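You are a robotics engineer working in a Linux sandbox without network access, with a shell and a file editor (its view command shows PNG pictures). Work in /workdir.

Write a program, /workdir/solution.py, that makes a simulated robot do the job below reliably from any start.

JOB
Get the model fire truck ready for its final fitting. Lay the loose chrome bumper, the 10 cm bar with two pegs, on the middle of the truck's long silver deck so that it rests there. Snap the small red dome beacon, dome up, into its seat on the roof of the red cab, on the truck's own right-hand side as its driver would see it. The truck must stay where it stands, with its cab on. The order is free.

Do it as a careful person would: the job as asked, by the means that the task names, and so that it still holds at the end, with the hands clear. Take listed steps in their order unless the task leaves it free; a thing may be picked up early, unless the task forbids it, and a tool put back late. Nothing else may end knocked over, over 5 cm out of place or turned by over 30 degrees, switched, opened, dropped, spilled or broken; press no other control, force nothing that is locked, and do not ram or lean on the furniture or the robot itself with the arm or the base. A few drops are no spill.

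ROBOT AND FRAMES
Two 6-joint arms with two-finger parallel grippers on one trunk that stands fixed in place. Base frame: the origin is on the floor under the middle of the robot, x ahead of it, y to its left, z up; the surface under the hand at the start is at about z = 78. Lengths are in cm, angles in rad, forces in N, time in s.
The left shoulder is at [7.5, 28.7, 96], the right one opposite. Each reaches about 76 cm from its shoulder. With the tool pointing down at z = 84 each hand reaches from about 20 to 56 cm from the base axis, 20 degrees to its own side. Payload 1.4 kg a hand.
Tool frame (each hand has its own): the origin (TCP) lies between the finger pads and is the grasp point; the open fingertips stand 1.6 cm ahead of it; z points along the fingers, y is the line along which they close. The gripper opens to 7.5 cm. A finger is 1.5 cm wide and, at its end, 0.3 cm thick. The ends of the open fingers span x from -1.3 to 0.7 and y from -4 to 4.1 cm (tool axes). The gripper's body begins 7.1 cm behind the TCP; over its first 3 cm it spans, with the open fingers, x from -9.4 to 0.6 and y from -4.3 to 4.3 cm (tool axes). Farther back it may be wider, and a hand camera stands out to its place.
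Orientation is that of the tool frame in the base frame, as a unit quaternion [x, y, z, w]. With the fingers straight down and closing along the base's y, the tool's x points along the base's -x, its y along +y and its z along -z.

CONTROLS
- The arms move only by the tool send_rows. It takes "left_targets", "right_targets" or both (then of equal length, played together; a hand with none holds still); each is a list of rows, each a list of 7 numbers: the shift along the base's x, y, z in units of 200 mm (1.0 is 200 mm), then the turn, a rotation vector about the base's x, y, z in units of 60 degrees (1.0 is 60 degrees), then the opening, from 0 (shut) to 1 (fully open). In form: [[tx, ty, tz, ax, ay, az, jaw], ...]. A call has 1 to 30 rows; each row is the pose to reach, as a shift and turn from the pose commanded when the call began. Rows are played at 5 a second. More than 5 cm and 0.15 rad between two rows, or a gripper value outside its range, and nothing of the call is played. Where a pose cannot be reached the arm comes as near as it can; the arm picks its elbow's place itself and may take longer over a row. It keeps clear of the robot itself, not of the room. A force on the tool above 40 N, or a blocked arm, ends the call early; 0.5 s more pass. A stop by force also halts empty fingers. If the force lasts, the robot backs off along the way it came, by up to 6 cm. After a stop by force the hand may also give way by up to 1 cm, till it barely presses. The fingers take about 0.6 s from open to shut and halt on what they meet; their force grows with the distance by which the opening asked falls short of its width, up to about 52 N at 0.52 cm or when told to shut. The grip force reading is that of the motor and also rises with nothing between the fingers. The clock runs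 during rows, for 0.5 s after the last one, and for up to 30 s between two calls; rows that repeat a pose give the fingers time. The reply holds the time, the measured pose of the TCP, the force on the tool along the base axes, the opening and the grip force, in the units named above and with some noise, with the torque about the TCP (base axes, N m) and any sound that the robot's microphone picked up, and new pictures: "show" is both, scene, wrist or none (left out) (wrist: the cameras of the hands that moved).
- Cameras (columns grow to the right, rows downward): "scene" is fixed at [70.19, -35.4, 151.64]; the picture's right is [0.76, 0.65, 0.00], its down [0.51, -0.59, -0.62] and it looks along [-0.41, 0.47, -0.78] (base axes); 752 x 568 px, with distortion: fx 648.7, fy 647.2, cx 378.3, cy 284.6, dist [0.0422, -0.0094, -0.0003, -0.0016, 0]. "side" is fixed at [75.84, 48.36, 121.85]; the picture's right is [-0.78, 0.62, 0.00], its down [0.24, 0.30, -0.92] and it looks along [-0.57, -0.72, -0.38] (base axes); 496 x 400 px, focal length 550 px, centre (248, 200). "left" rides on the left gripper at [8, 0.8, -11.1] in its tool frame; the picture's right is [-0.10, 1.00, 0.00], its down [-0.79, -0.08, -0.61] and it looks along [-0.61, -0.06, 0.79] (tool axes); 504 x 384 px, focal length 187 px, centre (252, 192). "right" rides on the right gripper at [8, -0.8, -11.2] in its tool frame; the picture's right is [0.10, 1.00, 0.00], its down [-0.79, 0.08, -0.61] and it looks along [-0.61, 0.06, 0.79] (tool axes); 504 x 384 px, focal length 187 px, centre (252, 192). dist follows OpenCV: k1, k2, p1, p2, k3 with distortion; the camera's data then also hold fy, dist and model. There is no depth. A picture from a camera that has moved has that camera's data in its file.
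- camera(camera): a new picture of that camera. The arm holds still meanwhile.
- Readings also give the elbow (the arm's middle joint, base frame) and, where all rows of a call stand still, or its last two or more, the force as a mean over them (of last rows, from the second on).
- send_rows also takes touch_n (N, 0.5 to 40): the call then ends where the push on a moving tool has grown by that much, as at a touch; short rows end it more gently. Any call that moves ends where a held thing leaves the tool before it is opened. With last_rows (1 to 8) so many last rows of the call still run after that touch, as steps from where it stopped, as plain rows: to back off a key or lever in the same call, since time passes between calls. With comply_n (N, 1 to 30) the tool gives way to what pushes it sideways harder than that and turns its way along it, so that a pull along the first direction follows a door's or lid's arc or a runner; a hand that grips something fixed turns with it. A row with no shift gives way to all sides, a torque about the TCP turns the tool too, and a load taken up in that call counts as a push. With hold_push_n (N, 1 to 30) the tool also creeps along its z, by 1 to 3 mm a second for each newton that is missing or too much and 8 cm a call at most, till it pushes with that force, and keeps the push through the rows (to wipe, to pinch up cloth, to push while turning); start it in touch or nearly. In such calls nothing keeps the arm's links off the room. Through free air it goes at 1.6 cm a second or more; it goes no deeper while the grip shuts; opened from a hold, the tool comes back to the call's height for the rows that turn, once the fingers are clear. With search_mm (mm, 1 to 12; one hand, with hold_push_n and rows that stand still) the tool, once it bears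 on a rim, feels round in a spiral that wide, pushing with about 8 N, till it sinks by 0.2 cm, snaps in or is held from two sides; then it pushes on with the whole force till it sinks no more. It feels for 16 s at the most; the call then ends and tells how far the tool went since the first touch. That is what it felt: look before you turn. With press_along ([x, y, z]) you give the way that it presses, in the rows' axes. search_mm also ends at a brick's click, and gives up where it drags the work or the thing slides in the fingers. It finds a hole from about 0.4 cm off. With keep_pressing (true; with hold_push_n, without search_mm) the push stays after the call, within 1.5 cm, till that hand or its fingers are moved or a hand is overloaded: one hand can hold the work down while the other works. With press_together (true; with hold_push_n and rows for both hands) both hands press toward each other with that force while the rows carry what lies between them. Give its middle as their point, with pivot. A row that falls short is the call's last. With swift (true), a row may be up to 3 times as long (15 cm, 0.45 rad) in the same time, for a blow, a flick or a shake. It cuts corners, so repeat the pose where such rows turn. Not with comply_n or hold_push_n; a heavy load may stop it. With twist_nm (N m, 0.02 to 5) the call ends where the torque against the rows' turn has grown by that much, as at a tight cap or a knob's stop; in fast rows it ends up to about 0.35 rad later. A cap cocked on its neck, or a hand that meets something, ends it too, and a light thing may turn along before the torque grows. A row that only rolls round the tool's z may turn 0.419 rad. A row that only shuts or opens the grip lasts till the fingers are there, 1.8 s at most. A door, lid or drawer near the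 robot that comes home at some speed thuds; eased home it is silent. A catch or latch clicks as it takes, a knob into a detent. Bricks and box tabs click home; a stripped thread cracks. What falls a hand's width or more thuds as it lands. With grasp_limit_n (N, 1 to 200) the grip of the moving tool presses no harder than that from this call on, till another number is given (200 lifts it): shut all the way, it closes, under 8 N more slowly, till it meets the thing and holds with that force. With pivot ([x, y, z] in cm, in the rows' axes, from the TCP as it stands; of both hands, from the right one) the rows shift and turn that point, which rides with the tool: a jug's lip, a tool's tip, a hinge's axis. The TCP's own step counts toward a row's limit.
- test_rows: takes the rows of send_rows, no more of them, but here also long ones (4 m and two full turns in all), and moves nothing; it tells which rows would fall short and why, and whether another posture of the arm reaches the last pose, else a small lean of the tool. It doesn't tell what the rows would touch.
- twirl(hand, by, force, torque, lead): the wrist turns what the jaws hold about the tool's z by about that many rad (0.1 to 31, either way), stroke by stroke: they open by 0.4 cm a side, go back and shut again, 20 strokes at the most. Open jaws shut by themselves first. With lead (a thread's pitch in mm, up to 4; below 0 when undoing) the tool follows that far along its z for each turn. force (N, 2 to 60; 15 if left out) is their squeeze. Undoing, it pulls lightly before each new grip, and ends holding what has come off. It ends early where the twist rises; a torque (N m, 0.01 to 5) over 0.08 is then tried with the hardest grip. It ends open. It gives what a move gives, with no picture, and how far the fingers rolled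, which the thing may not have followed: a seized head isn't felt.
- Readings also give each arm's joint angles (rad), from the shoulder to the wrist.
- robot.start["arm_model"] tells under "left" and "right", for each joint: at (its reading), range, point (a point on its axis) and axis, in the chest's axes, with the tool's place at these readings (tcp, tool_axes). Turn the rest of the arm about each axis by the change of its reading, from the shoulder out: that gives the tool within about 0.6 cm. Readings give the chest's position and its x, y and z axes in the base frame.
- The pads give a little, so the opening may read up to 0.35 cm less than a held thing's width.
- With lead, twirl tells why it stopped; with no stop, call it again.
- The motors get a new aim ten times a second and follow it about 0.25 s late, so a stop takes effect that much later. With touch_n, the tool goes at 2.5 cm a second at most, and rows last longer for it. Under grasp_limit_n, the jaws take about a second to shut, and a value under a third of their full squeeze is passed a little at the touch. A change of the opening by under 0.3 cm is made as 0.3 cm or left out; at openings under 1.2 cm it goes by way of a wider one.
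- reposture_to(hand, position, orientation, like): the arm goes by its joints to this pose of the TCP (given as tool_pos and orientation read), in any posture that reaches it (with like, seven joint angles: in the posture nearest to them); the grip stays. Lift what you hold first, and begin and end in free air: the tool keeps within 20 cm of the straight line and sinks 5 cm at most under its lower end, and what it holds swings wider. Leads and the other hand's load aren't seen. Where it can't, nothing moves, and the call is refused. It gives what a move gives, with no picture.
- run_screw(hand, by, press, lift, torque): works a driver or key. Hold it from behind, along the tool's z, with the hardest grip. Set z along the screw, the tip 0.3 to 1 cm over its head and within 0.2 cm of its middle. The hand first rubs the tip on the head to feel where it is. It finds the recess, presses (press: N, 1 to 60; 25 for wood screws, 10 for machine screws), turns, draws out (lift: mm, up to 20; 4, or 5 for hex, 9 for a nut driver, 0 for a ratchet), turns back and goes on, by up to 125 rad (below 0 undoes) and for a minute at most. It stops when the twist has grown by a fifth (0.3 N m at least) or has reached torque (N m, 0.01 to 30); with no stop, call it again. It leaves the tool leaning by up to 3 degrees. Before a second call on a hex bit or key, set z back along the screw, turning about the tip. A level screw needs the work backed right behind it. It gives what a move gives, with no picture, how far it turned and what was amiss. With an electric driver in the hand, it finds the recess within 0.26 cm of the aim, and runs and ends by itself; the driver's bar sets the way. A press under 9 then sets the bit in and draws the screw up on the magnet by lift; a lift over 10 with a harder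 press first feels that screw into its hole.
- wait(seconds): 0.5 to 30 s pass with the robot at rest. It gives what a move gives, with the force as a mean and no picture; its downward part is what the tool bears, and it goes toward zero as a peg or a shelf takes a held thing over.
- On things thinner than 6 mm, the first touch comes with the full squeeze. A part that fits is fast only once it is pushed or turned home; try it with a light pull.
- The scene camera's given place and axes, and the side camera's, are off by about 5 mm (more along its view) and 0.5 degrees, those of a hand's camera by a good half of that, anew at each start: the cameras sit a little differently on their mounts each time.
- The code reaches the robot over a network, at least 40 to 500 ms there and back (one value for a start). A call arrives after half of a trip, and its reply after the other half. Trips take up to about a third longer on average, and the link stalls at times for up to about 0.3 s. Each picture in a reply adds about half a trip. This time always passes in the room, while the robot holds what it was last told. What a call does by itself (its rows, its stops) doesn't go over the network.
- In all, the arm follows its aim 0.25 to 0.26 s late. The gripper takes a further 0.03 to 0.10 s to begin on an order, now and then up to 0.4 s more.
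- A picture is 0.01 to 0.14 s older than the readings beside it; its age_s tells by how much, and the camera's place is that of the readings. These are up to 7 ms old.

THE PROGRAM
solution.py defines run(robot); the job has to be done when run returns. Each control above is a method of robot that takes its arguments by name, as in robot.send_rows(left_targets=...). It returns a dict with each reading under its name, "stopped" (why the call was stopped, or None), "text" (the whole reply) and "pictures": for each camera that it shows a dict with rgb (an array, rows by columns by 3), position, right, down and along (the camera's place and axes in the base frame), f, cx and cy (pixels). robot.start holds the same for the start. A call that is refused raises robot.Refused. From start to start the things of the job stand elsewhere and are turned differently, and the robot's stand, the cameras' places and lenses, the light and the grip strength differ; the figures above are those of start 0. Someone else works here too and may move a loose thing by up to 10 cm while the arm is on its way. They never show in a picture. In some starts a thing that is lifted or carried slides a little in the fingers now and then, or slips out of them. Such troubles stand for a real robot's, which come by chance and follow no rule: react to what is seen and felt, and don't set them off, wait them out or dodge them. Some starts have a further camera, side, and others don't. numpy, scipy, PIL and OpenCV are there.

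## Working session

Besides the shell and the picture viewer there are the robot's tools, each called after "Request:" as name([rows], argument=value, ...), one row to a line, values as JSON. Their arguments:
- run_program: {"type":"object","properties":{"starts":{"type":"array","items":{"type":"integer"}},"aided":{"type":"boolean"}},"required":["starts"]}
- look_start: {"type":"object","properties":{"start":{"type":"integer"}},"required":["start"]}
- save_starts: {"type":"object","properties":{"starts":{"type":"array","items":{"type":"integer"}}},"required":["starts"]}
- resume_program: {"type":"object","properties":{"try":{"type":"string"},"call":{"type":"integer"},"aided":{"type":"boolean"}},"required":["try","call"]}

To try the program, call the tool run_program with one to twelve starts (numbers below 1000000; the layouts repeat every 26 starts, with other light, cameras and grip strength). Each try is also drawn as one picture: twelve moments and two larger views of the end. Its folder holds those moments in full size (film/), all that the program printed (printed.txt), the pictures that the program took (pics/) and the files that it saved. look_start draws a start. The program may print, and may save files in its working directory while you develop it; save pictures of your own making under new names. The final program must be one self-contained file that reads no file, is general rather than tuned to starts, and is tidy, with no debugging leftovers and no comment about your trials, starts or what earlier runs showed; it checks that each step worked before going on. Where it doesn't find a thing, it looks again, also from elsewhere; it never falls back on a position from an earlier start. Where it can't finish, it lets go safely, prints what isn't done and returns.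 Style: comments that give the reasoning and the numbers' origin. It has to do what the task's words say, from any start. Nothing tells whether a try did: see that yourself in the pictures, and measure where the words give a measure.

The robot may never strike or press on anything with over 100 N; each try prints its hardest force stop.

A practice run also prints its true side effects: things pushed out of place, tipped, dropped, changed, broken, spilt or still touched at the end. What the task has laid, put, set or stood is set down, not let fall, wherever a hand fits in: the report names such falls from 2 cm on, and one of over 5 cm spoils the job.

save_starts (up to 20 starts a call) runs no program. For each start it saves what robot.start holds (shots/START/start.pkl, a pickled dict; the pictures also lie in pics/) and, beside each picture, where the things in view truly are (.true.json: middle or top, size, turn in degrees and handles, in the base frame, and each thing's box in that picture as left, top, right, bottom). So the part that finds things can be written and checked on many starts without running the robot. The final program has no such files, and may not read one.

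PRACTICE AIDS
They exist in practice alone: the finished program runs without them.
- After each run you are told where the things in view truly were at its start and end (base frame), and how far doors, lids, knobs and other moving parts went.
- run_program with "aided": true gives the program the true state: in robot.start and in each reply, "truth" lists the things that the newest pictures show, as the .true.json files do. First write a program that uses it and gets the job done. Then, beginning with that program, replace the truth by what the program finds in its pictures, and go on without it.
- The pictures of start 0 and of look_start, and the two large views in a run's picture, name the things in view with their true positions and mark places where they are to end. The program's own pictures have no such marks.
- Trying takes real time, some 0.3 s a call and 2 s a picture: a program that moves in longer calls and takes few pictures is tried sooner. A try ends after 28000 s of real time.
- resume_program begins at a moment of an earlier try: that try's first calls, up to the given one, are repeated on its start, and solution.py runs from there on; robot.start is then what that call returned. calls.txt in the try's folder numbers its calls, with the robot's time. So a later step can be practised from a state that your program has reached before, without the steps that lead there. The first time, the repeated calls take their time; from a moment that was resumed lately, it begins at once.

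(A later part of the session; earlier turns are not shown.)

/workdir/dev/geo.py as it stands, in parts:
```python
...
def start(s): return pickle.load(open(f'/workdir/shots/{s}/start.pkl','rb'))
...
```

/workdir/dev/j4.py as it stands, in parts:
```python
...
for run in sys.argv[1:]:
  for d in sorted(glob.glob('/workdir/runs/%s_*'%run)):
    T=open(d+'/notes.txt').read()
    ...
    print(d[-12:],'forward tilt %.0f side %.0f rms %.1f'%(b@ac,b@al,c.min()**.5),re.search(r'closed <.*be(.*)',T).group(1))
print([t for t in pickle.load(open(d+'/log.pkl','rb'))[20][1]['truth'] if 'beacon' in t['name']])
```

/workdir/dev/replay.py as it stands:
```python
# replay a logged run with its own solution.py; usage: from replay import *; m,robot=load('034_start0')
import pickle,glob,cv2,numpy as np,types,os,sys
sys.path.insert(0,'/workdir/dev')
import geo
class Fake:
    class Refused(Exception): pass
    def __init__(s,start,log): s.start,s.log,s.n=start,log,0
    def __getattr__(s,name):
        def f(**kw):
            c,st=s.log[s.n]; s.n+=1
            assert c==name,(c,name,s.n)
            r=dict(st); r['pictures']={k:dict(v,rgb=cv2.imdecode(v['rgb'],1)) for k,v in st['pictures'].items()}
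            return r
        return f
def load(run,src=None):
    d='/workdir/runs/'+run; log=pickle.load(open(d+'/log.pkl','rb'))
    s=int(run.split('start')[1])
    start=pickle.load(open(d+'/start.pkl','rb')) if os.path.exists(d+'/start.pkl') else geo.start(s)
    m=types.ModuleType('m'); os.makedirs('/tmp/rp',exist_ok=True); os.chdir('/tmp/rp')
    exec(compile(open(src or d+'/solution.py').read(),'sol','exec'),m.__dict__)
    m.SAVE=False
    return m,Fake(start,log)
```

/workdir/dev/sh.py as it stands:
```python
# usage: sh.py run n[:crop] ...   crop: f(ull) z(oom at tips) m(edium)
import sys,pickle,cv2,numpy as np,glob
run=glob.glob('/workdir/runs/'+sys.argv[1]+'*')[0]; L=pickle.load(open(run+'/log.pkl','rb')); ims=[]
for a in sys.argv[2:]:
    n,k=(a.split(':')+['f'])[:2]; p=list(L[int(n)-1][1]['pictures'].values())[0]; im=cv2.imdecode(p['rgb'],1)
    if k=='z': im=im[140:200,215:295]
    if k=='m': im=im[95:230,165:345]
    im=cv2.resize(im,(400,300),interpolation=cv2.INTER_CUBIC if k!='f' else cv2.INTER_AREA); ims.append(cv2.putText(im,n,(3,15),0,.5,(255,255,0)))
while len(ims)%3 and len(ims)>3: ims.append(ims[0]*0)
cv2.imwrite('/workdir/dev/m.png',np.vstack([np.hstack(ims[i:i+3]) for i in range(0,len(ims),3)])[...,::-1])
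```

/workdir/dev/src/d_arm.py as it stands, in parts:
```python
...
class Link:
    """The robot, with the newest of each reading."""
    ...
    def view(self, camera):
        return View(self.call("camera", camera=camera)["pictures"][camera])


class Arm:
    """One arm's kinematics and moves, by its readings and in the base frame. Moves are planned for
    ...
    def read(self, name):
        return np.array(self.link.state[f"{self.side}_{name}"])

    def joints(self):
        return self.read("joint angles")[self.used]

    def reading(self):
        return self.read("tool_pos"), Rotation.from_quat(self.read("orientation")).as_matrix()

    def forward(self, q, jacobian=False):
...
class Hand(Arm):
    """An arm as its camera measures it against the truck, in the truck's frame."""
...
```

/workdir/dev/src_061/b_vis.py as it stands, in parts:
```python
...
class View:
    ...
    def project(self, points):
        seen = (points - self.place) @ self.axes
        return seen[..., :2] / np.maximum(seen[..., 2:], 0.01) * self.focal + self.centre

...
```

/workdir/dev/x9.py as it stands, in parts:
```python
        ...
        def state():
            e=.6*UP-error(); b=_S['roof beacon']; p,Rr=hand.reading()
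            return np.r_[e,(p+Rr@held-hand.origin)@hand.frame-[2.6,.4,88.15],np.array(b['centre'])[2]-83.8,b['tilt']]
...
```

View /workdir/dev/m.png

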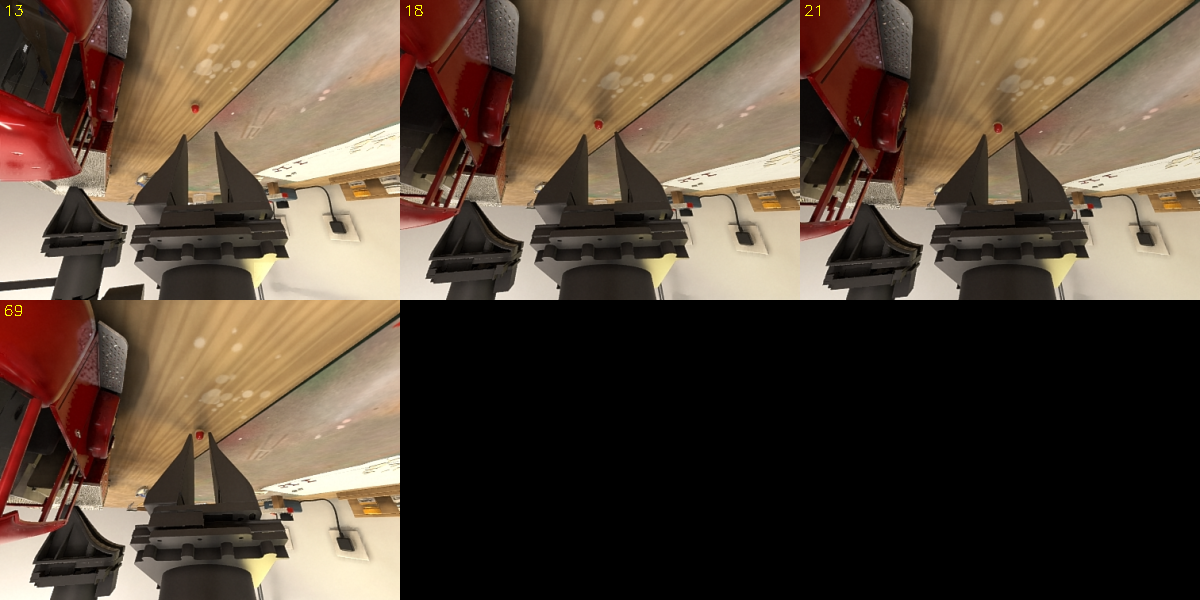

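```bash
cd /workdir/dev; grep -n -A40 'plan right' ../runs/065_start110/notes.txt | cut -c1-220 | cut -d- -f2- | head -50
```

```text
90 (-0.15 0 0) 2.80 0) 0 0 4) 
#273 sight bumper 0.72 [  8.32 -27.57  77.2 ] ([  8.36 -27.57  77.44] 5.07) bu[  9.1 -28.9  79.2] t0 y-69
0.15 0 0) 2.80 0) 0 4 0) 
#275 sight bumper 0.41 [  9.55 -27.39  77.2 ] ([  9.51 -27.51  77.52] 5.08) bu[  9.1 -28.9  79.2] t0 y-69
#277   track bumper ([  9.45 -27.53  78.22] -1.22) bu[  9.1 -28.9  79.2] t0 y-69
#277   home_in [-0.2  -0.08 -0.05] 
#279   track bumper ([  9.43 -27.59  78.26] -1.21) bu[  9.1 -28.9  79.2] t1 y-69
#279   home_in [ 0.17 -0.03  0.31] 
#280 touch <r dp[0.05 0.3  1.21] dR[ 1.5 -0.4 -3.4] be[ 8.  -6.6 78.5] t103 y-110> 0.90 1.31 
#282   track bumper None bu[  9.2 -28.9  79.2] t5 y-69
#282   home_in [ 0.02 -0.15 -0.  ] 
#283 closed bumper 1.38 [ 0.12 -0.    1.83] bu[  9.3 -28.8  79.2] t1 y-68
#285 lifted bumper 1.38 bu[  9.3 -28.8  82.3] t2 y-68
#286 carried 1.38 
#287   home_in [ 0.12 -0.17 -0.18] 
#288 touch <r dp[ 0.05  0.3  -0.1 ] dR[ 1.5 -0.4 -3.4] be[ 7.9 -6.7 78.5] t103 y-110> 0.90 0.29 
#290 down bumper 1.38 bu[  0.1 -19.2  85. ] t2 y2
#293 sight bumper 0.68 [ -0.2 -18.6  83.4] ([ -0.14 -18.56  83.27] 0.03) bu[  0.2 -19.3  85. ] t0 y1
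#293 final ([ -0.14 -18.56  83.27] 0.03) bu[  0.2 -19.3  85. ] t0 y1
#296 cpu 24.66 
```

```bash
cd /workdir/dev; cat > mv.py <<'E'
# usage: mv.py run : when did things move
import sys,pickle,glob
L=pickle.load(open(glob.glob('/workdir/runs/'+sys.argv[1].replace('_','_start'))[0]+'/log.pkl','rb')); last={}
for n,(c,s) in enumerate(L,1):
    for t in s.get('truth') or []:
        if any(k in t['name'] for k in sys.argv[2:]):
            v=(t['centre'],round(t['yaw']),t['tilt'])
            if v!=last.get(t['name']): print(n,t['name'],v)
            last[t['name']]=v
E
python3 mv.py 065_110 truck | head -30; grep -E '^#2[5-7][0-9]' ../runs/065_start110/notes.txt | cut -c1-200 | head -20
```

```text
#250 lookout <l dp[-0.32  1.38 -0.27] dR[3.2 2.9 2.5] be[ 8.  -6.6 78.5] t103 y-110> True 
#250 plan left (52.91 5 21) [ 8.3 -6.5 78.8] 
#252 hover () <l dp[-0.32  1.38 -0.27] dR[3.2 2.9 2.5] be[ 8.  -6.6 78.5] t103 y-110> 
#252 TROUBLE seat_beacon the beacon is not where it was <l dp[-0.32  1.38 -0.27] dR[3.2 2.9 2.5] be[ 8.  -6.6 78.5] t103 y-110> bu[ 13.6 -36.4  79.3] t2 y-3 
#255 seek beacon ((0.23 [ 8.3 -6.5 78.8])) 
#257 lookout <l dp[-0.23  1.38 -0.25] dR[3.3 2.9 2.4] be[ 8.  -6.6 78.5] t103 y-110> True 
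#257 plan left (52.91 5 21) [ 8.3 -6.5 78.8] 
#259 hover () <l dp[-0.23  1.38 -0.25] dR[3.3 2.9 2.4] be[ 8.  -6.6 78.5] t103 y-110> 
#259 TROUBLE seat_beacon the beacon is not where it was <l dp[-0.23  1.38 -0.25] dR[3.3 2.9 2.4] be[ 8.  -6.6 78.5] t103 y-110> bu[ 13.6 -36.4  79.3] t2 y-3 
#262 seek beacon ((0.22 [ 8.3 -6.5 78.8])) 
#264 lookout <l dp[-1.78  2.11 -3.22] dR[5.  5.8 2.6] be[ 8.  -6.6 78.5] t103 y-110> True 
#264 plan left (57.10 5 21) [ 8.3 -6.5 78.8] 
#266 hover () <l dp[-1.78  2.11 -3.22] dR[5.  5.8 2.6] be[ 8.  -6.6 78.5] t103 y-110> 
#266 TROUBLE seat_beacon the beacon is not where it was <l dp[-1.78  2.11 -3.22] dR[5.  5.8 2.6] be[ 8.  -6.6 78.5] t103 y-110> bu[ 13.6 -36.4  79.3] t2 y-3 
#269 sight bumper 0.66 [ 12.8 -36.4  78. ] ([ 12.84 -36.37  78.  ] -0.05) bu[ 13.6 -36.4  79.3] t2 y-3
#271 lookout <r dp[0.05 0.3  0.16] dR[ 1.5 -0.4 -3.4] be[ 8.  -6.6 78.5] t103 y-110> True 
#271 sight bumper 0.61 [ 12.84 -36.37  78.  ] ([ 12.86 -36.4   78.  ] -0.05) bu[ 13.6 -36.4  79.3] t2 y-3
#271 plan right (10.00 (-90 (-0.15 0 0) 2.80 0) 0 0 4) 
#273 sight bumper 0.72 [  8.32 -27.57  77.2 ] ([  8.36 -27.57  77.44] 5.07) bu[  9.1 -28.9  79.2] t0 y-69
#273 plan right (25.63 (90 (-0.15 0 0) 2.80 0) 0 4 0) Traceback (most recent call last):
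  File "/workdir/dev/mv.py", line 7, in <module>
    v=(t['centre'],round(t['yaw']),t['tilt'])
       ~^^^^^^^^^^
KeyError: 'centre'
```

```bash
cd /workdir/dev; sed -i "s/v=(t\['centre'\],round(t\['yaw'\]),t\['tilt'\])/v=(t.get('centre') or t.get('top'),round(t.get('yaw',0)),t.get('tilt'))/" mv.py; python3 mv.py 065_110 truck | head -30; python3 sh.py 065_start110 264 266 273 275 277 282
```

```text
1 truck deck ([45.2, -8.8, 83.8], -90, None)
1 truck cab ([45.0, 9.8, 83.8], -90, 0)
2 model fire truck ([44.9, -7.9, 82.1], -90, 0)
286 truck deck ([44.1, -8.5, 83.8], -94, None)
286 truck cab ([45.1, 9.8, 83.8], -94, 0)
286 model fire truck ([43.9, -7.6, 82.1], -94, 0)
288 truck deck ([44.1, -8.4, 83.8], -94, None)
288 truck cab ([45.1, 9.9, 83.8], -94, 0)
288 model fire truck ([43.9, -7.5, 82.1], -94, 0)
```

View /workdir/dev/m.png

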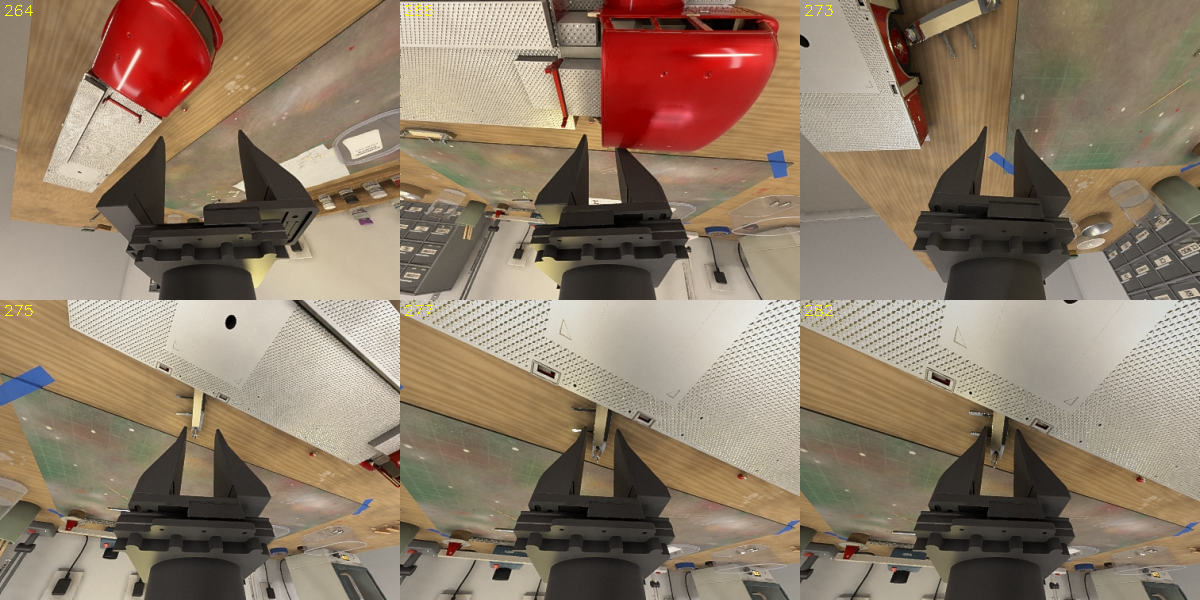

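```bash
cd /workdir/dev; cat > l1.py <<'E'
import sys,glob,re
import numpy as np
# spread of lookout results
for d in sorted(glob.glob('/workdir/runs/06[0145]_*')):
    out=[]
    for m in re.finditer(r'#(\d+) lookout <(\w) dp\[([^]]*)\] dR\[([^]]*)\].*> (\w+)',open(d+'/notes.txt').read()):
        dp=np.array(m[3].split(),float)
        out.append('%s%s:%.1f%s'%(m[2],m[1],dp[2],'' if m[5]=='True' else '!'))
    print(d[-12:],*out)
E
python3 l1.py
cat > l2.py <<'E'
from replay import *
import sys
run,N=sys.argv[1],int(sys.argv[2])
L=pickle.load(open('/workdir/runs/'+run+'/log.pkl','rb')); st=pickle.load(open('/workdir/runs/'+run+'/start.pkl','rb'))
m,robot=load(run)
class Stop(Exception): pass
fe=m.fit_edges
def fit(view,outlines,pivot,slack,reaches,guess=np.zeros(6)):
    f,c=fe(view,outlines,pivot,slack,reaches,guess)
    if robot.n==N or (len(sys.argv)>3 and robot.n==int(sys.argv[3])):
        print(robot.n,c,guess,f.place-view.place)
        im=np.dstack([f.blue,f.green,f.red]).astype(np.uint8); im=cv2.resize(im,None,fx=2,fy=2,interpolation=cv2.INTER_CUBIC)
        for _,p,n in outlines(f):
            for q in f.project(p): cv2.circle(im,tuple(((q+.5)*2).astype(int).clip(-999,9999).tolist()),1,(0,255,0),-1)
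        cv2.imwrite('/workdir/dev/m.png',im[:500,:700])
    if robot.n>N: raise Stop
    return f,c
m.fit_edges=fit
try: m.run(robot)
except Stop: pass
E
python3 l2.py 065_start110 264 257 2>&1 | tail -5
```

```text
/060_start12 r6:0.2 l11:0.2 r74:0.1
/060_start17 r6:-0.0 l11:0.1 r76:-0.2
s/060_start3 r7:0.2 l12:0.3 r65:0.2
s/060_start7 r7:0.6 l12:0.1 r59:0.5
061_start104 r6:0.2 l11:-0.0 r80:0.1
061_start105 r6:0.2 l11:-0.1 r74:0.0 r90:0.0 r97:0.1
061_start106 r6:0.1 l11:0.0 r353:-0.1 r678:-0.1 r1011:-0.1
061_start108 r6:0.1 l11:-0.0 r148:0.3
061_start109 r6:-0.1 l11:0.2 r92:-0.3
061_start110 r6:0.2 l11:-0.1 r401:0.1 r728:0.1 r828:0.1 r833:0.1
061_start112 r7:0.1 l12:-0.1 r77:0.0
061_start113 r6:0.1 l11:0.1 r54:0.1
061_start114 r7:0.1 l12:0.2 r135:0.1 r142:0.2 r149:0.2
061_start115 r6:0.1 l11:0.1 l71:0.2 r74:0.1 r77:0.1
064_start106 r6:0.1 l11:-0.0 r64:-0.1
064_start108 r6:0.1 l11:-0.0 r66:0.2 r80:0.2 r96:0.2
064_start110 r6:0.2 l11:-0.2 r401:0.1 r730:0.1 l1067:-0.4 r1070:0.1 r1074:0.1 r1079:0.1 r1084:0.1 r1089:0.1 r1094:0.1
064_start114 r7:0.1 l12:0.2 r75:0.2
064_start116 r6:0.2 l11:0.3 r140:0.2
064_start117 r6:0.3 l11:0.2 r270:0.2 l277:0.1 l285:0.1
064_start118 r7:0.1 l12:0.2 r55:0.1
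064_start119 r6:0.2 l11:0.3 r59:0.2
064_start120 r7:0.2 l12:0.2 r38:0.1 l43:0.3 r53:0.1 l58:0.3 r68:0.1 l73:0.3 r83:0.2
064_start121 r6:0.0 l11:0.1 r26:0.1 l31:-0.0 r222:0.0
065_start106 l6:-0.0 l43:-0.1 l50:0.0 l57:-0.1 l64:-0.0 r71:0.1
065_start110 l6:-0.1 l243:-0.3 l250:-0.3 l257:-0.2 l264:-3.2 r271:0.2
065_start120 l7:0.3
065_start121 l6:0.1
seat_beacon: the beacon is not where it was
264 [(47, 47), (47, 47)] [0. 0. 0. 0. 0. 0.] [-0.25  0.14 -0.35]
264 [(106, 103), (101, 75)] [-1.47  0.73 -3.09  0.93  0.24  0.01] [-1.13  0.44 -2.34]
seat_beacon: the beacon is not where it was
Not done: the beacon is not in its seat
```

View /workdir/dev/m.png

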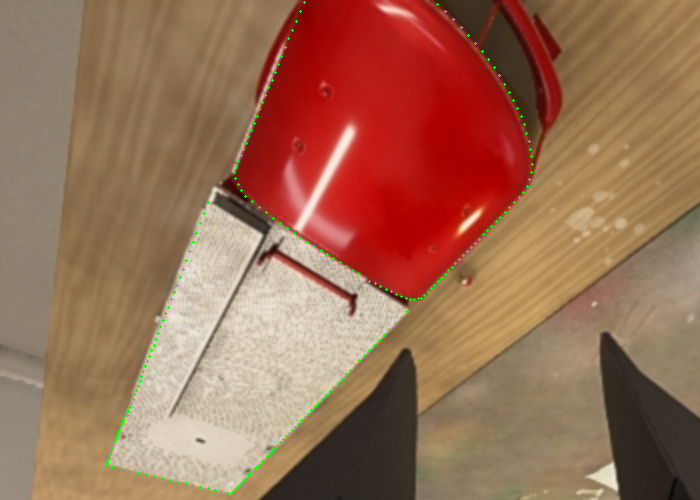

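```bash
cd /workdir/dev; python3 sh.py 065_start110 250 257 264; python3 - <<'E'
import pickle,numpy as np
L=pickle.load(open('/workdir/runs/065_start110/log.pkl','rb'))
for n in (249,250,256,257,263,264,265,266):
    c,s=L[n-1]; p=list(s['pictures'].values())
    print(n,c,s['time_s'],s['left_tool_pos'],s['left_joint angles'],s['left_wrist_force'],s['left_gripper_width'],[(q['position'],q.get('age_s')) for q in p])
E
```

```text
249 send_rows 433.5 [48.69, 8.69, 94.45] [0.459, 0.824, 0.0, 0.792, 1.286, 1.491, -0.265] [-7.1, 3.8, -2.7] 7.5 []
250 camera 433.5 [48.69, 8.69, 94.45] [0.459, 0.824, 0.0, 0.792, 1.286, 1.491, -0.265] [-7.1, 3.8, -2.7] 7.5 [(array([ 41.55,  16.42, 103.2 ]), 0.023)]
256 send_rows 454.2 [48.21, 8.53, 94.03] [0.466, 0.796, 0.0, 0.857, 1.248, 1.492, -0.255] [-11.2, 6.2, -4.6] 7.5 []
257 camera 454.2 [48.21, 8.53, 94.03] [0.466, 0.796, 0.0, 0.857, 1.248, 1.492, -0.255] [-11.2, 6.2, -4.6] 7.5 [(array([ 41.12,  16.29, 102.82]), 0.023)]
263 send_rows 475.7 [52.89, 6.25, 95.03] [0.471, 1.005, 0.0, 0.447, 1.323, 1.508, -0.262] [-11.5, 5.9, -6.3] 7.48 []
264 camera 475.7 [52.89, 6.25, 95.03] [0.471, 1.005, 0.0, 0.447, 1.323, 1.508, -0.262] [-11.5, 5.9, -6.3] 7.48 [(array([ 44.77,  14.36, 102.25]), 0.023)]
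265 send_rows 481.8 [49.86, 3.88, 86.49] [0.492, 0.846, 0.0, 1.084, 0.883, 1.569, 0.553] [-6.2, 3.8, 0.4] 2.7 []
266 camera 481.8 [49.86, 3.88, 86.49] [0.492, 0.846, 0.0, 1.084, 0.883, 1.569, 0.553] [-6.2, 3.8, 0.4] 2.7 [(array([39.08,  5.7 , 94.62]), 0.041)]
```

View /workdir/dev/m.png

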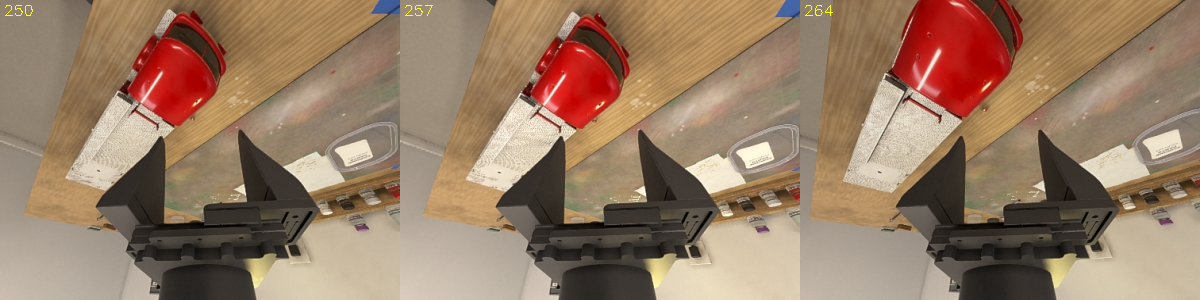

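```bash
cd /workdir/dev; python3 - <<'E'
import pickle,numpy as np
L=pickle.load(open('/workdir/runs/065_start110/log.pkl','rb'))
for n in (253,254,255,256,260,261,262,263):
    c,s=L[n-1]
    print(n,c,s['time_s'],s['left_tool_pos'],s['left_joint angles'],s['left_orientation'])
print(L[262][1]['text'][:900])
E
cat > l3.py <<'E'
from replay import *
m,robot=load('065_start110')
class Stop(Exception): pass
fo=m.Arm.follow
def f(self,path,o=None):
    if 252<robot.n<264: print(robot.n,len(path),self.forward(self.aim)[0],self.forward(path[-1])[0],path[-1])
    if robot.n>264: raise Stop
    fo(self,path,o)
m.Arm.follow=f
try: m.run(robot)
except Stop: pass
E
python3 l3.py | tail -8
```

```text
253 send_rows 441.4 [52.91, 2.25, 87.42] [0.545, 0.918, 0.0, 0.932, 0.878, 1.744, 0.564] [-0.027, 0.975, -0.036, 0.219]
254 send_rows 448.0 [23.26, 39.01, 99.94] [-0.466, -0.134, 0.0, 1.873, 1.393, 1.58, -0.038] [-0.212, 0.977, 0.005, 0.004]
255 camera 448.0 [23.26, 39.01, 99.94] [-0.466, -0.134, 0.0, 1.873, 1.393, 1.58, -0.038] [-0.212, 0.977, 0.005, 0.004]
256 send_rows 454.2 [48.21, 8.53, 94.03] [0.466, 0.796, 0.0, 0.857, 1.248, 1.492, -0.255] [0.355, 0.926, -0.051, 0.115]
260 send_rows 462.8 [53.09, 2.35, 87.52] [0.541, 0.913, 0.0, 0.937, 0.869, 1.744, 0.56] [-0.027, 0.974, -0.037, 0.222]
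261 send_rows 469.4 [22.9, 39.0, 100.11] [-0.471, -0.136, 0.0, 1.869, 1.41, 1.581, -0.044] [-0.213, 0.977, 0.005, -0.001]
262 camera 469.4 [22.9, 39.0, 100.11] [-0.471, -0.136, 0.0, 1.869, 1.41, 1.581, -0.044] [-0.213, 0.977, 0.005, -0.001]
263 send_rows 475.7 [52.89, 6.25, 95.03] [0.471, 1.005, 0.0, 0.447, 1.323, 1.508, -0.262] [0.357, 0.916, -0.05, 0.178]
time_s: 475.7
left_tool_pos: [52.89, 6.25, 95.03]
left_orientation: [0.357, 0.916, -0.05, 0.178]
left_wrist_force: [-11.5, 5.9, -6.3]
left_moment: [-0.68, -1.4, 0.08]
left_gripper_width: 7.48
left_grasp_force: 0.1
left_joint angles: [0.471, 1.005, 0.0, 0.447, 1.323, 1.508, -0.262]
left_elbow: [27.59, 19.0, 110.18]
right_tool_pos: [22.91, -38.99, 100.01]
right_orientation: [0.218, 0.976, -0.001, 0.003]
right_wrist_force: [-0.2, 0.1, -1.1]
right_moment: [-0.01, 0.01, -0.01]
right_gripper_width: 7.5
right_grasp_force: 0.1
right_joint angles: [-0.48, -0.143, 0.0, 1.878, 1.4, 1.571, -0.04]
right_elbow: [4.41, -29.2, 122.11]
left joints allow a turn about the tool's z of: [1.745, -2.269]
chest position: [0.01, -0.01, 96.0]
chest axes: [[1.0, 0.0, 0.0], [0.0, 1.0, 0.0], [0.0, 0.0, 1.0]]
255 22 [ 22.98  38.91 100.03] [48.24  8.64 94.27] [ 0.47  0.8   0.84  1.26  1.5  -0.26]
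257 14 [48.37  8.26 93.62] [53.28  2.17 84.46] [0.54 0.97 0.96 0.81 1.75 0.57]
seat_beacon: the beacon is not where it was
259 4 [52.99  2.18 83.72] [53.19  2.22 87.56] [0.54 0.92 0.92 0.88 1.74 0.57]
260 28 [53.22  2.1  88.51] [ 23.  39. 100.] [-0.48 -0.13  1.87  1.4   1.57 -0.04]
262 23 [ 22.62  38.89 100.22] [48.15  8.64 94.25] [ 0.47  0.96  0.54  1.48  1.52 -0.26]
seat_beacon: the beacon is not where it was
Not done: the beacon is not in its seat
```

```bash
cd /workdir/dev; cat > l4.py <<'E'
from replay import *
m,robot=load('065_start110')
L=robot.log; link=m.Link(robot); h=m.Hand(link,'left')
for n in (249,256,261,263,265):
    link.state.update(L[n-1][1]); q=h.joints(); p,R,J=h.forward(q,True)
    tau=J[:3].T@h.read('wrist_force')/100+J[3:].T@h.read('moment')/20
    print(n,q,tau,'aim',(q-tau/m.STIFFNESS), p-h.reading()[0])
print(h.low,h.high)
E
python3 l4.py; python3 - <<'E'
import cv2,pickle
L=pickle.load(open('/workdir/runs/065_start110/log.pkl','rb'))
im=cv2.imdecode(list(L[261][1]['pictures'].values())[0]['rgb'],1)
cv2.imwrite('/workdir/dev/m.png',im[...,::-1])
E
```

```text
249 [ 0.46  0.82  0.79  1.29  1.49 -0.27] [-0.15  1.29  2.21  1.94  0.1   0.11] aim [ 0.46  0.81  0.76  1.09  1.48 -0.28] [ 0.01 -0.01 -0.02]
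256 [ 0.47  0.8   0.86  1.25  1.49 -0.26] [-0.26  2.26  3.76  3.12  0.15  0.15] aim [ 0.47  0.77  0.81  0.94  1.48 -0.27] [ 0.03 -0.02  0.02]
261 [-0.47 -0.14  1.87  1.41  1.58 -0.04] [ 0.26 -0.24 -1.07 -0.67 -0.18  0.06] aim [-0.47 -0.13  1.88  1.48  1.6  -0.05] [ 0.01 -0.01 -0.01]
263 [ 0.47  1.    0.45  1.32  1.51 -0.26] [-0.11  1.76  2.18  1.84  0.06  0.12] aim [ 0.47  0.98  0.42  1.14  1.5  -0.27] [ 0.   -0.04 -0.01]
265 [0.49 0.85 1.08 0.88 1.57 0.55] [-0.08  0.44  1.79  1.67  0.03 -0.14] aim [0.49 0.84 1.06 0.72 1.57 0.57] [ 0.01 -0.06  0.07]
[-2.58 -1.54  0.3  -1.54  0.03 -2.06] [3.02 2.06 3.05 1.54 3.11 2.06]
```

View /workdir/dev/m.png

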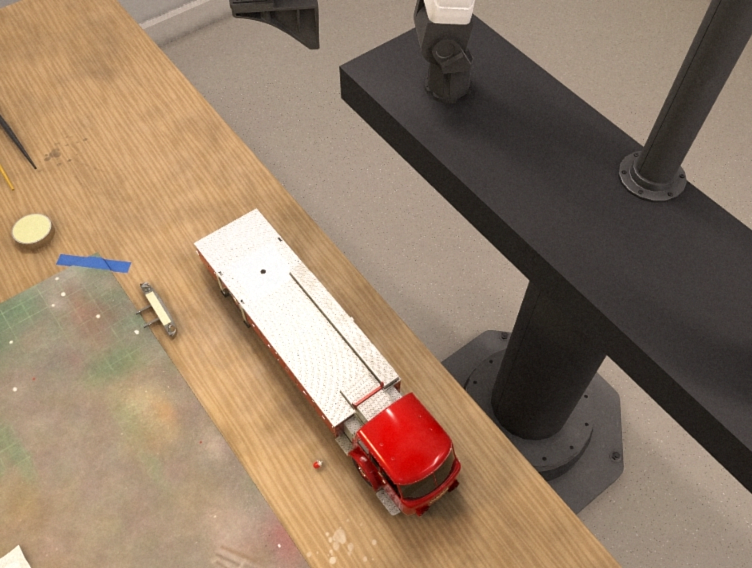

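```bash
cd /workdir/dev; nproc; cat > l5.py <<'E'
from replay import *
import sys,io,contextlib
run=sys.argv[1]
m,robot=load(run); m.note=lambda *a:None
fo=m.Arm.follow; out=[]; mx=0
def f(self,path,o=None):
    global mx
    fo(self,path,o); e=self.forward(self.joints())[0]-self.forward(path[-1])[0]
    mx=max(mx,max(q[3] for q in path))
    if np.linalg.norm(e)>1.0 or path[-1][3]>1.44: out.append('%s #%d %s e%s q%s'%(run,robot.n,self.side[0],e,path[-1]))
m.Arm.follow=f
m.pickle=types.SimpleNamespace(dump=lambda *a:None)
with contextlib.redirect_stdout(io.StringIO()):
    try: m.run(robot)
    except Exception as e: out.append(run+' '+repr(e)[:60])
print('\n'.join(out+['%s max q3 %.2f'%(run,mx)]))
E
ls ../runs | grep -E '^06[014]_' | OMP_NUM_THREADS=1 timeout 550 xargs -P 4 -n1 python3 l5.py > l5.txt 2>&1; grep -v 'max q3' l5.txt | cut -c1-130 | head -40; grep 'max q3' l5.txt | awk '{printf "%s ",$4}'
```

```text
2
061_start104 #10 l e[-0.2   0.08 -0.21] q[ 0.65  0.9   0.68  1.48  1.57 -0.05]
061_start113 #53 r e[-0.1  -0.1  -0.21] q[0.52 0.82 0.82 1.46 1.63 0.49]
061_start112 #76 r e[ 0.04 -0.08 -0.17] q[0.38 0.9  0.68 1.46 1.6  0.45]
061_start106 #677 r e[-0.32  0.08 -0.45] q[0.39 0.74 0.96 1.44 1.58 0.43]
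061_start114 #134 r e[-0.21 -0.18 -0.41] q[0.39 0.89 0.7  1.44 1.62 0.34]
064_start108 #81 r e[-0.06 -0.37 -0.99] q[ 0.21  1.    0.81  1.06  1.52 -0.25]
064_start114 #74 r e[-0.09  0.07 -0.09] q[0.39 0.89 0.69 1.45 1.62 0.34]
064_start118 #54 r e[-0.07 -0.21 -0.17] q[0.38 0.92 0.64 1.48 1.59 0.32]
064_start120 #11 l e[ 0.22  0.17 -0.02] q[ 0.46  0.98  0.52  1.47  1.53 -0.24]
064_start120 #42 l e[-0.19 -0.05 -0.46] q[ 0.46  0.92  0.64  1.44  1.52 -0.26]
064_start110 #1061 l e[ 0.42  0.11 -0.44] q[-0.48 -0.14  1.69  1.54  1.57 -0.04]
064_start110 #1085 r e[0.05 0.12 0.21] q[0.39 0.81 0.71 1.44 1.63 0.32]
064_start110 #1090 r e[-0.17 -0.07  0.35] q[0.4  0.84 0.67 1.45 1.63 0.32]
064_start110 #1095 r e[-0.09 -0.2   0.08] q[0.4  0.83 0.68 1.45 1.63 0.33]
1.41 1.51 1.45 1.41 1.48 1.40 1.52 1.46 1.46 1.46 1.45 1.40 1.50 1.45 1.51 1.52 1.41 1.51 1.48 1.43 1.42 1.47 1.41 1.54 
```

```bash
cd /workdir/dev; cat > l6.py <<'E'
import glob,re,numpy as np
for d in sorted(glob.glob('/workdir/runs/06[014]_*')):
    T=open(d+'/notes.txt').read()
    i=T.find('sight bumper'); T=T[i:]; out=[]
    for l in T.split('\n'):
        m=re.search(r'sight bumper (\S+) \[[^]]*\] \(\[([^]]*)\].*bu\[([^]]*)\]',l)
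        if m:
            a,b=np.array(m[2].split(),float),np.array(m[3].split(),float)
            if a[2]<80: out.append('s%+.2f(%.1f,%.1f)'%(a[2]-78,*(a-b)[:2]))
        m=re.search(r'touch <.*> (\S+) (\S+)',l)
        if m: out.append('T'+m[2])
        if 'TROUBLE' in l: out.append('!')
    print(d[-12:],*out[1:12])
E
python3 l6.py
```

```text
/060_start12 s-0.11(-0.9,-0.2) T0.16 T0.03
/060_start17 s+0.00(1.1,-0.3) s+0.44(1.1,-1.1) T-0.15 T-0.15
s/060_start3 s+0.00(0.4,0.7) s-0.17(0.4,1.3) T1.04 T-0.48 T-0.61
s/060_start7 s+0.00(-0.0,0.8) s+0.16(0.3,1.0) T0.10 T-0.47 T-0.50
061_start104 s+0.00(0.2,-0.9) s+0.33(0.1,-0.7) T-0.12 T-0.03
061_start105 s-0.19(-1.7,-0.5) T0.13 ! s+0.00(-0.8,-0.3) ! s+0.00(-0.8,-0.3) !
061_start106 s+0.01(0.7,-0.5) s-0.32(0.3,-0.5) T-0.15 T0.07
061_start108 s+0.00(-0.9,-0.5) s-0.49(-0.8,0.4) s-0.14(-0.9,0.4) T0.28 T0.21
061_start109 s+0.00(-0.4,-1.0) s+0.19(0.1,-1.4) T-0.13 T0.03
061_start110 s-0.01(-1.2,-0.0) ! s+0.00(-1.2,0.0) s+0.00(-1.2,-0.0) s-0.17(-0.8,0.3) T0.39 T0.41
061_start112 s-0.29(-1.7,0.4) T0.41 T-0.04
061_start113 s+0.00(2.1,1.0) s+0.13(0.5,-0.5) s+0.04(0.6,-0.6) T-0.18 T0.06
061_start114 s+0.00(0.9,-0.5) ! s+0.00(1.1,-0.5) s+0.01(0.9,-0.4) ! s+0.00(1.1,-0.5) s+0.01(0.9,-0.5) !
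061_start115 s-0.01(-0.5,0.4) s-0.39(-0.4,0.9) T0.78 T-0.09
064_start106 s+0.00(0.8,-0.5) s-0.37(0.6,-0.2) T0.04 T0.20
064_start108 s+0.00(-1.0,-0.4) s-0.51(-1.0,0.4) s-0.23(-0.8,0.2) ! s+0.00(-0.9,-0.5) s+0.00(-1.1,-0.4) s-1.06(-0.7,0.4) ! s+0.00(-0.9,-0.5) s+0.00(-1.1,-0.4) s-0.75(-0.8,0.2)
064_start110 s+0.00(-0.6,0.1) ! s+0.00(-0.7,0.1) s+0.00(-0.6,0.0) ! s+0.00(-0.7,0.1) s+0.00(-0.6,0.0) ! s+0.00(-0.7,0.1) s+0.00(-0.6,0.0) !
064_start114 s+0.01(1.0,-0.5) s+0.21(1.4,-0.1) T0.16 T-0.13
064_start116 s-0.15(-1.1,-0.4) T0.21 T0.18
064_start117 s+0.00(0.8,-0.2) ! s+0.00(0.8,-0.3) s-0.01(0.9,-0.3) ! s+0.00(0.8,-0.3) s+0.00(1.0,-0.4) s-0.87(0.7,-0.8) T0.81 T0.16
064_start118 s+0.00(0.8,0.2) s-0.20(0.8,-0.2) T0.39 T0.16
064_start119 s+0.01(0.8,-0.5) s+0.08(0.4,-0.4) T0.06 T-0.04
064_start120 s+0.79(0.4,0.0) T-0.61 T-0.81 T-0.80 T0.03
064_start121 s+0.00(0.5,-0.1) s-0.04(1.4,0.3) T0.14 T0.36
```

```bash
cd /workdir/dev; for r in 064_start110 064_start117; do grep -E 'bumper|plan (right|left) \([0-9.]* \(|TROUBLE lay' ../runs/$r/notes.txt | sed 's/<[lr] dp.*>//' | cut -c1-170 | head -14; done
```

```text
#1072 sight bumper 0.62 [ 12.8 -36.6  78. ] ([ 12.79 -36.57  78.  ] -0.05) bu[ 13.5 -36.7  79.3] t2 y-3
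#1074 sight bumper 0.69 [ 12.79 -36.57  78.  ] ([ 12.89 -36.65  78.  ] -0.05) bu[ 13.5 -36.7  79.3] t2 y-3
#1074 plan right (10.00 (90 (-0.15 0 0) 2.80 0) 0 0 -4) 
#1074 TROUBLE lay_bumper the right hand can't reach far enough  bu[ 13.5 -36.7  79.3] t2 y-3 
#1077 sight bumper 0.63 [ 12.8 -36.6  78. ] ([ 12.79 -36.56  78.  ] -0.05) bu[ 13.5 -36.7  79.3] t2 y-3
#1079 sight bumper 0.67 [ 12.79 -36.56  78.  ] ([ 12.92 -36.69  78.  ] -0.06) bu[ 13.5 -36.7  79.3] t2 y-3
#1079 plan right (10.29 (90 (-0.15 0 0) 2.80 0) 0 0 -4) 
#1079 TROUBLE lay_bumper the right hand can't reach far enough  bu[ 13.5 -36.7  79.3] t2 y-3 
#1082 sight bumper 0.63 [ 12.8 -36.6  78. ] ([ 12.79 -36.57  78.  ] -0.05) bu[ 13.5 -36.7  79.3] t2 y-3
#1084 sight bumper 0.65 [ 12.79 -36.57  78.  ] ([ 12.9  -36.67  78.  ] -0.05) bu[ 13.5 -36.7  79.3] t2 y-3
#1084 plan right (10.08 (90 (-0.15 0 0) 2.80 0) 0 0 -4) 
#1084 TROUBLE lay_bumper the right hand can't reach far enough  bu[ 13.5 -36.7  79.3] t2 y-3 
#1087 sight bumper 0.63 [ 12.8 -36.6  78. ] ([ 12.79 -36.56  78.  ] -0.05) bu[ 13.5 -36.7  79.3] t2 y-3
#1089 sight bumper 0.64 [ 12.79 -36.56  78.  ] ([ 12.92 -36.66  78.  ] -0.05) bu[ 13.5 -36.7  79.3] t2 y-3
#268 sight bumper 0.72 [ 11.05 -16.62  78.  ] ([ 10.99 -16.43  77.99] 2.81) bu[ 10.1 -16.2  79.2] t0 y161
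#270 sight bumper 0.41 [ 10.86 -16.81  78.  ] ([ 10.86 -16.4   78.  ] 2.81) bu[ 10.1 -16.2  79.2] t0 y161
#270 plan right (12.00 (-90 (-0.15 0 0) 2.80 0) 0 12 0) 
#272 sight bumper 0.14 [ 13.86 -22.4   78.  ] None bu[ 8.9 -7.5 79.2] t0 y161
#272 TROUBLE lay_bumper the bumper is not where it was  bu[ 8.9 -7.5 79.2] t0 y161 
#275 sight bumper 0.53 [ 9.72 -7.78 78.  ] ([ 9.72 -7.79 78.  ] 2.80) bu[ 8.9 -7.5 79.2] t0 y161
#277 sight bumper 0.51 [ 9.91 -7.86 78.  ] ([ 9.76 -7.81 77.99] 2.80) bu[ 8.9 -7.5 79.2] t0 y161
#277 plan left (37.44 (90 (-0.10 -2.40 0) 2.80 10) 0 16 4) 
#279 sight bumper 0.30 [ 1.42 -6.3  77.2 ] None bu[ 8.9 -7.5 79.2] t0 y161
#279 TROUBLE lay_bumper the bumper is not where it was  bu[ 8.9 -7.5 79.2] t0 y161 
#283 sight bumper 0.54 [ 9.72 -7.78 78.  ] ([ 9.73 -7.8  78.  ] 2.80) bu[ 8.9 -7.5 79.2] t0 y161
#285 sight bumper 0.49 [ 9.92 -7.86 78.  ] ([ 9.86 -7.86 78.  ] 2.80) bu[ 8.9 -7.5 79.2] t0 y161
#285 plan left (36.00 (90 (-0.10 -2.40 0) 2.80 10) 0 16 4) 
#287 sight bumper 0.38 [ 9.54 -8.18 77.2 ] ([ 9.63 -8.3  77.13] 2.81) bu[ 8.9 -7.5 79.2] t0 y161
```

```bash
cd /workdir/dev; python3 sh.py 064_start117 270 272 277 279 287 289
```

```text
(no output)
```

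View /workdir/dev/m.png

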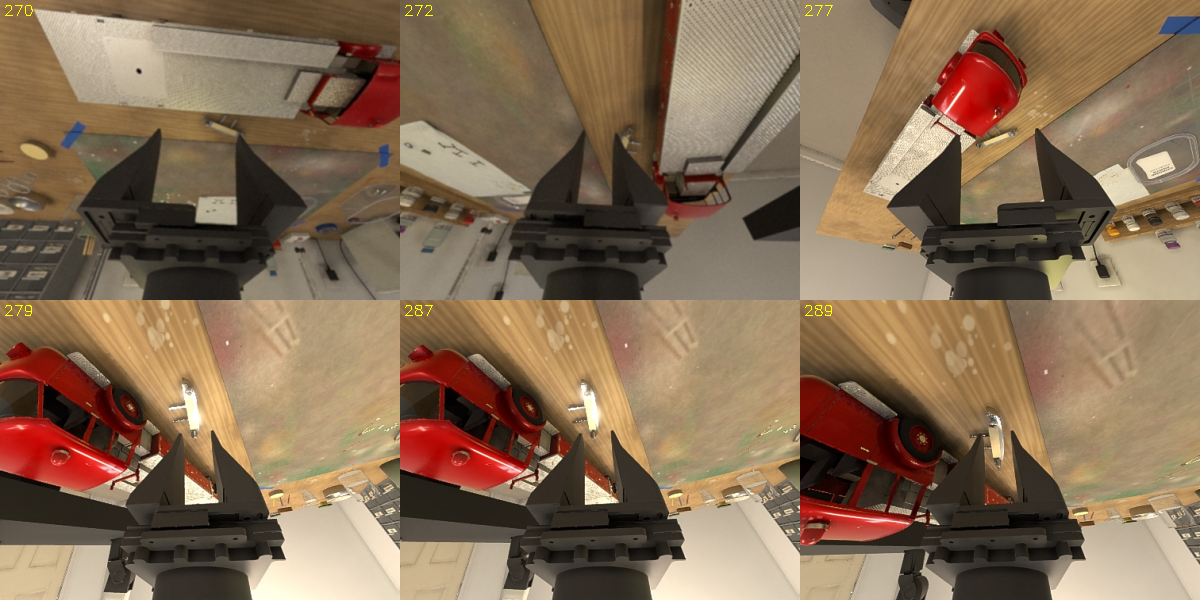

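```bash
cd /workdir/runs; grep -H -E '^ +#' 0[456]*/printed.txt | sed 's/ *#[0-9]* /:/; s/\/printed.txt//' | awk -F: '{r=$1; $1=""; gsub(/[0-9.]+/,"N"); k=substr($0,1,110); c[k]++; e[k]=e[k]" "r} END{for(k in c) print c[k],k,"|",substr(e[k],length(e[k])-70)}' | sort -rn | head -20; for d in 06[014]_*; do echo -n "$d: "; grep -E 'closed bumper|lifted bumper|carried|down bumper' $d/notes.txt | sed -E 's/#[0-9]+ //; s/ bumper//; s/\[[^]]*\] bu/bu/; s/bu\[[^]]*\]//; s/  */ /g' | tr '\n' ' '; grep final $d/notes.txt | sed 's/.* bu/bu/'|tr '\n' ' '; echo; done | cut -c1-170
```

```text
182   stops so far  N, the hardest at N N | art121 064_start121 064_start121 064_start121 064_start121 064_start121
36   heard  snap | art114 064_start116 064_start117 064_start118 064_start119 064_start121
7   heard  pop | tart1 042_start7 048_start0 050_start0 051_start0 051_start0 053_start1
6   heard  thud |  042_start0 045_start0 047_start0 051_start0 064_start110 064_start120
3   stopped in row N (right hand)  the force on the tool passed its limit at N N (the readings are from after th |  052_start17 064_start108 064_start108
3   stopped in row N (left hand)  the held thing left the tool; the commanded pose is now the measured one |  053_start17 064_start110 064_start120
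1   the left tool went since the first touch  [N, N, -N] |  048_start0
1   the left tool went since the first touch  [N, -N, -N] |  048_start0
1   stopped in row N (left hand)  the force on the tool passed its limit at N N (the readings are from after the |  064_start121
1   stopped in row N (left hand)  it sank and bears again, or is held from two sides; the commanded pose is now  |  048_start0
1   heard  thud, thud, thud |  064_start110
060_start12: closed 2.58 t0 y11 lifted 2.58 t1 y11 carried 2.58  down 2.58 t1 y1 bu[  0.2 -18.6  85. ] t0 y1 
060_start17: closed 1.01 t0 y171 lifted 1.01 t3 y169 carried 1.01  down 1.01 t9 y-177 bu[  0.2 -17.   85. ] t0 y-177 
060_start3: closed 2.57 t3 y-124 lifted 2.57 t4 y-123 carried 2.57  down 2.57 t3 y180 bu[  0.5 -18.4  85. ] t0 y-180 
060_start7: closed 2.57 t5 y-100 lifted 2.57 t4 y-101 carried 2.57  down 2.57 t5 y-180 bu[  1.3 -18.   85. ] t0 y-180 
061_start104: closed 1.41 t2 y104 lifted 1.41 t3 y104 carried 1.41  down 1.41 t0 y180 bu[  0.6 -18.4  85. ] t0 y-180 
061_start105: closed 0.0 t0 y9 
061_start106: closed 1.42 t3 y147 lifted 1.42 t3 y146 carried 1.42  down 1.42 t2 y180 bu[  0.8 -18.3  85. ] t0 y-180 
061_start108: closed 2.6 t1 y25 lifted 2.6 t0 y24 carried 2.6  down 2.6 t1 y2 bu[  0.6 -18.2  85. ] t0 y2 
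061_start109: closed 1.39 t4 y77 lifted 1.39 t3 y77 carried 1.39  down 1.39 t2 y-180 bu[  0.9 -18.5  85. ] t0 y180 
061_start110: closed 1.41 t2 y-2 lifted 1.41 t2 y-1 carried 1.41  down 1.41 t4 y1 bu[  0.5 -18.8  85. ] t0 y1 
061_start112: closed 1.41 t0 y-8 lifted 1.41 t2 y-8 carried 1.41  down 1.41 t1 y0 bu[  1.5 -18.7  85. ] t0 y0 
061_start113: closed 1.4 t3 y138 lifted 1.4 t3 y138 carried 1.4  down 1.4 t4 y180 bu[  0.4 -18.4  85. ] t0 y180 
061_start114: 
061_start115: closed 1.4 t0 y-30 lifted 1.4 t1 y-29 carried 1.39  down 1.39 t1 y1 bu[  0.5 -18.2  85. ] t0 y1 
064_start106: closed 1.39 t10 y148 lifted 1.39 t9 y148 carried 1.39  down 1.39 t10 y180 bu[  0.5 -18.4  85. ] t0 y-180 
064_start108: closed 2.58 t2 y25 lifted 2.58 t14 y24 carried 2.58  down 2.58 t12 y0 bu[  0.9 -18.2  85. ] t0 y1 
064_start110: 
064_start114: closed 1.4 t3 y145 lifted 1.4 t4 y145 carried 1.4  down 1.4 t3 y-180 bu[  0.3 -19.2  85. ] t0 y180 
064_start116: closed 2.58 t0 y11 lifted 2.58 t1 y11 carried 2.58  down 2.58 t1 y2 bu[  0.2 -18.6  85. ] t0 y2 
064_start117: closed 1.32 t3 y161 lifted 1.32 t3 y161 carried 1.32  down 1.32 t1 y179 bu[  0.2 -18.6  85. ] t0 y179 
064_start118: closed 1.38 t3 y-154 lifted 1.38 t3 y-154 carried 1.38  down 1.38 t2 y1 bu[  0.1 -19.1  85. ] t0 y1 
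064_start119: closed 1.4 t2 y148 lifted 1.4 t3 y148 carried 1.4  down 1.4 t2 y179 bu[  0.6 -18.2  85. ] t0 y179 
064_start120: closed 2.58 t6 y-148 lifted 2.58 t6 y-148 carried 2.58  down 2.58 t7 y-179 bu[  1.4 -18.6  85. ] t0 y-179 
064_start121: closed 1.4 t0 y167 lifted 1.4 t1 y167 carried 1.4  down 1.36 t11 y-178 bu[ -0.2 -19.2  85. ] t0 y-178 
```

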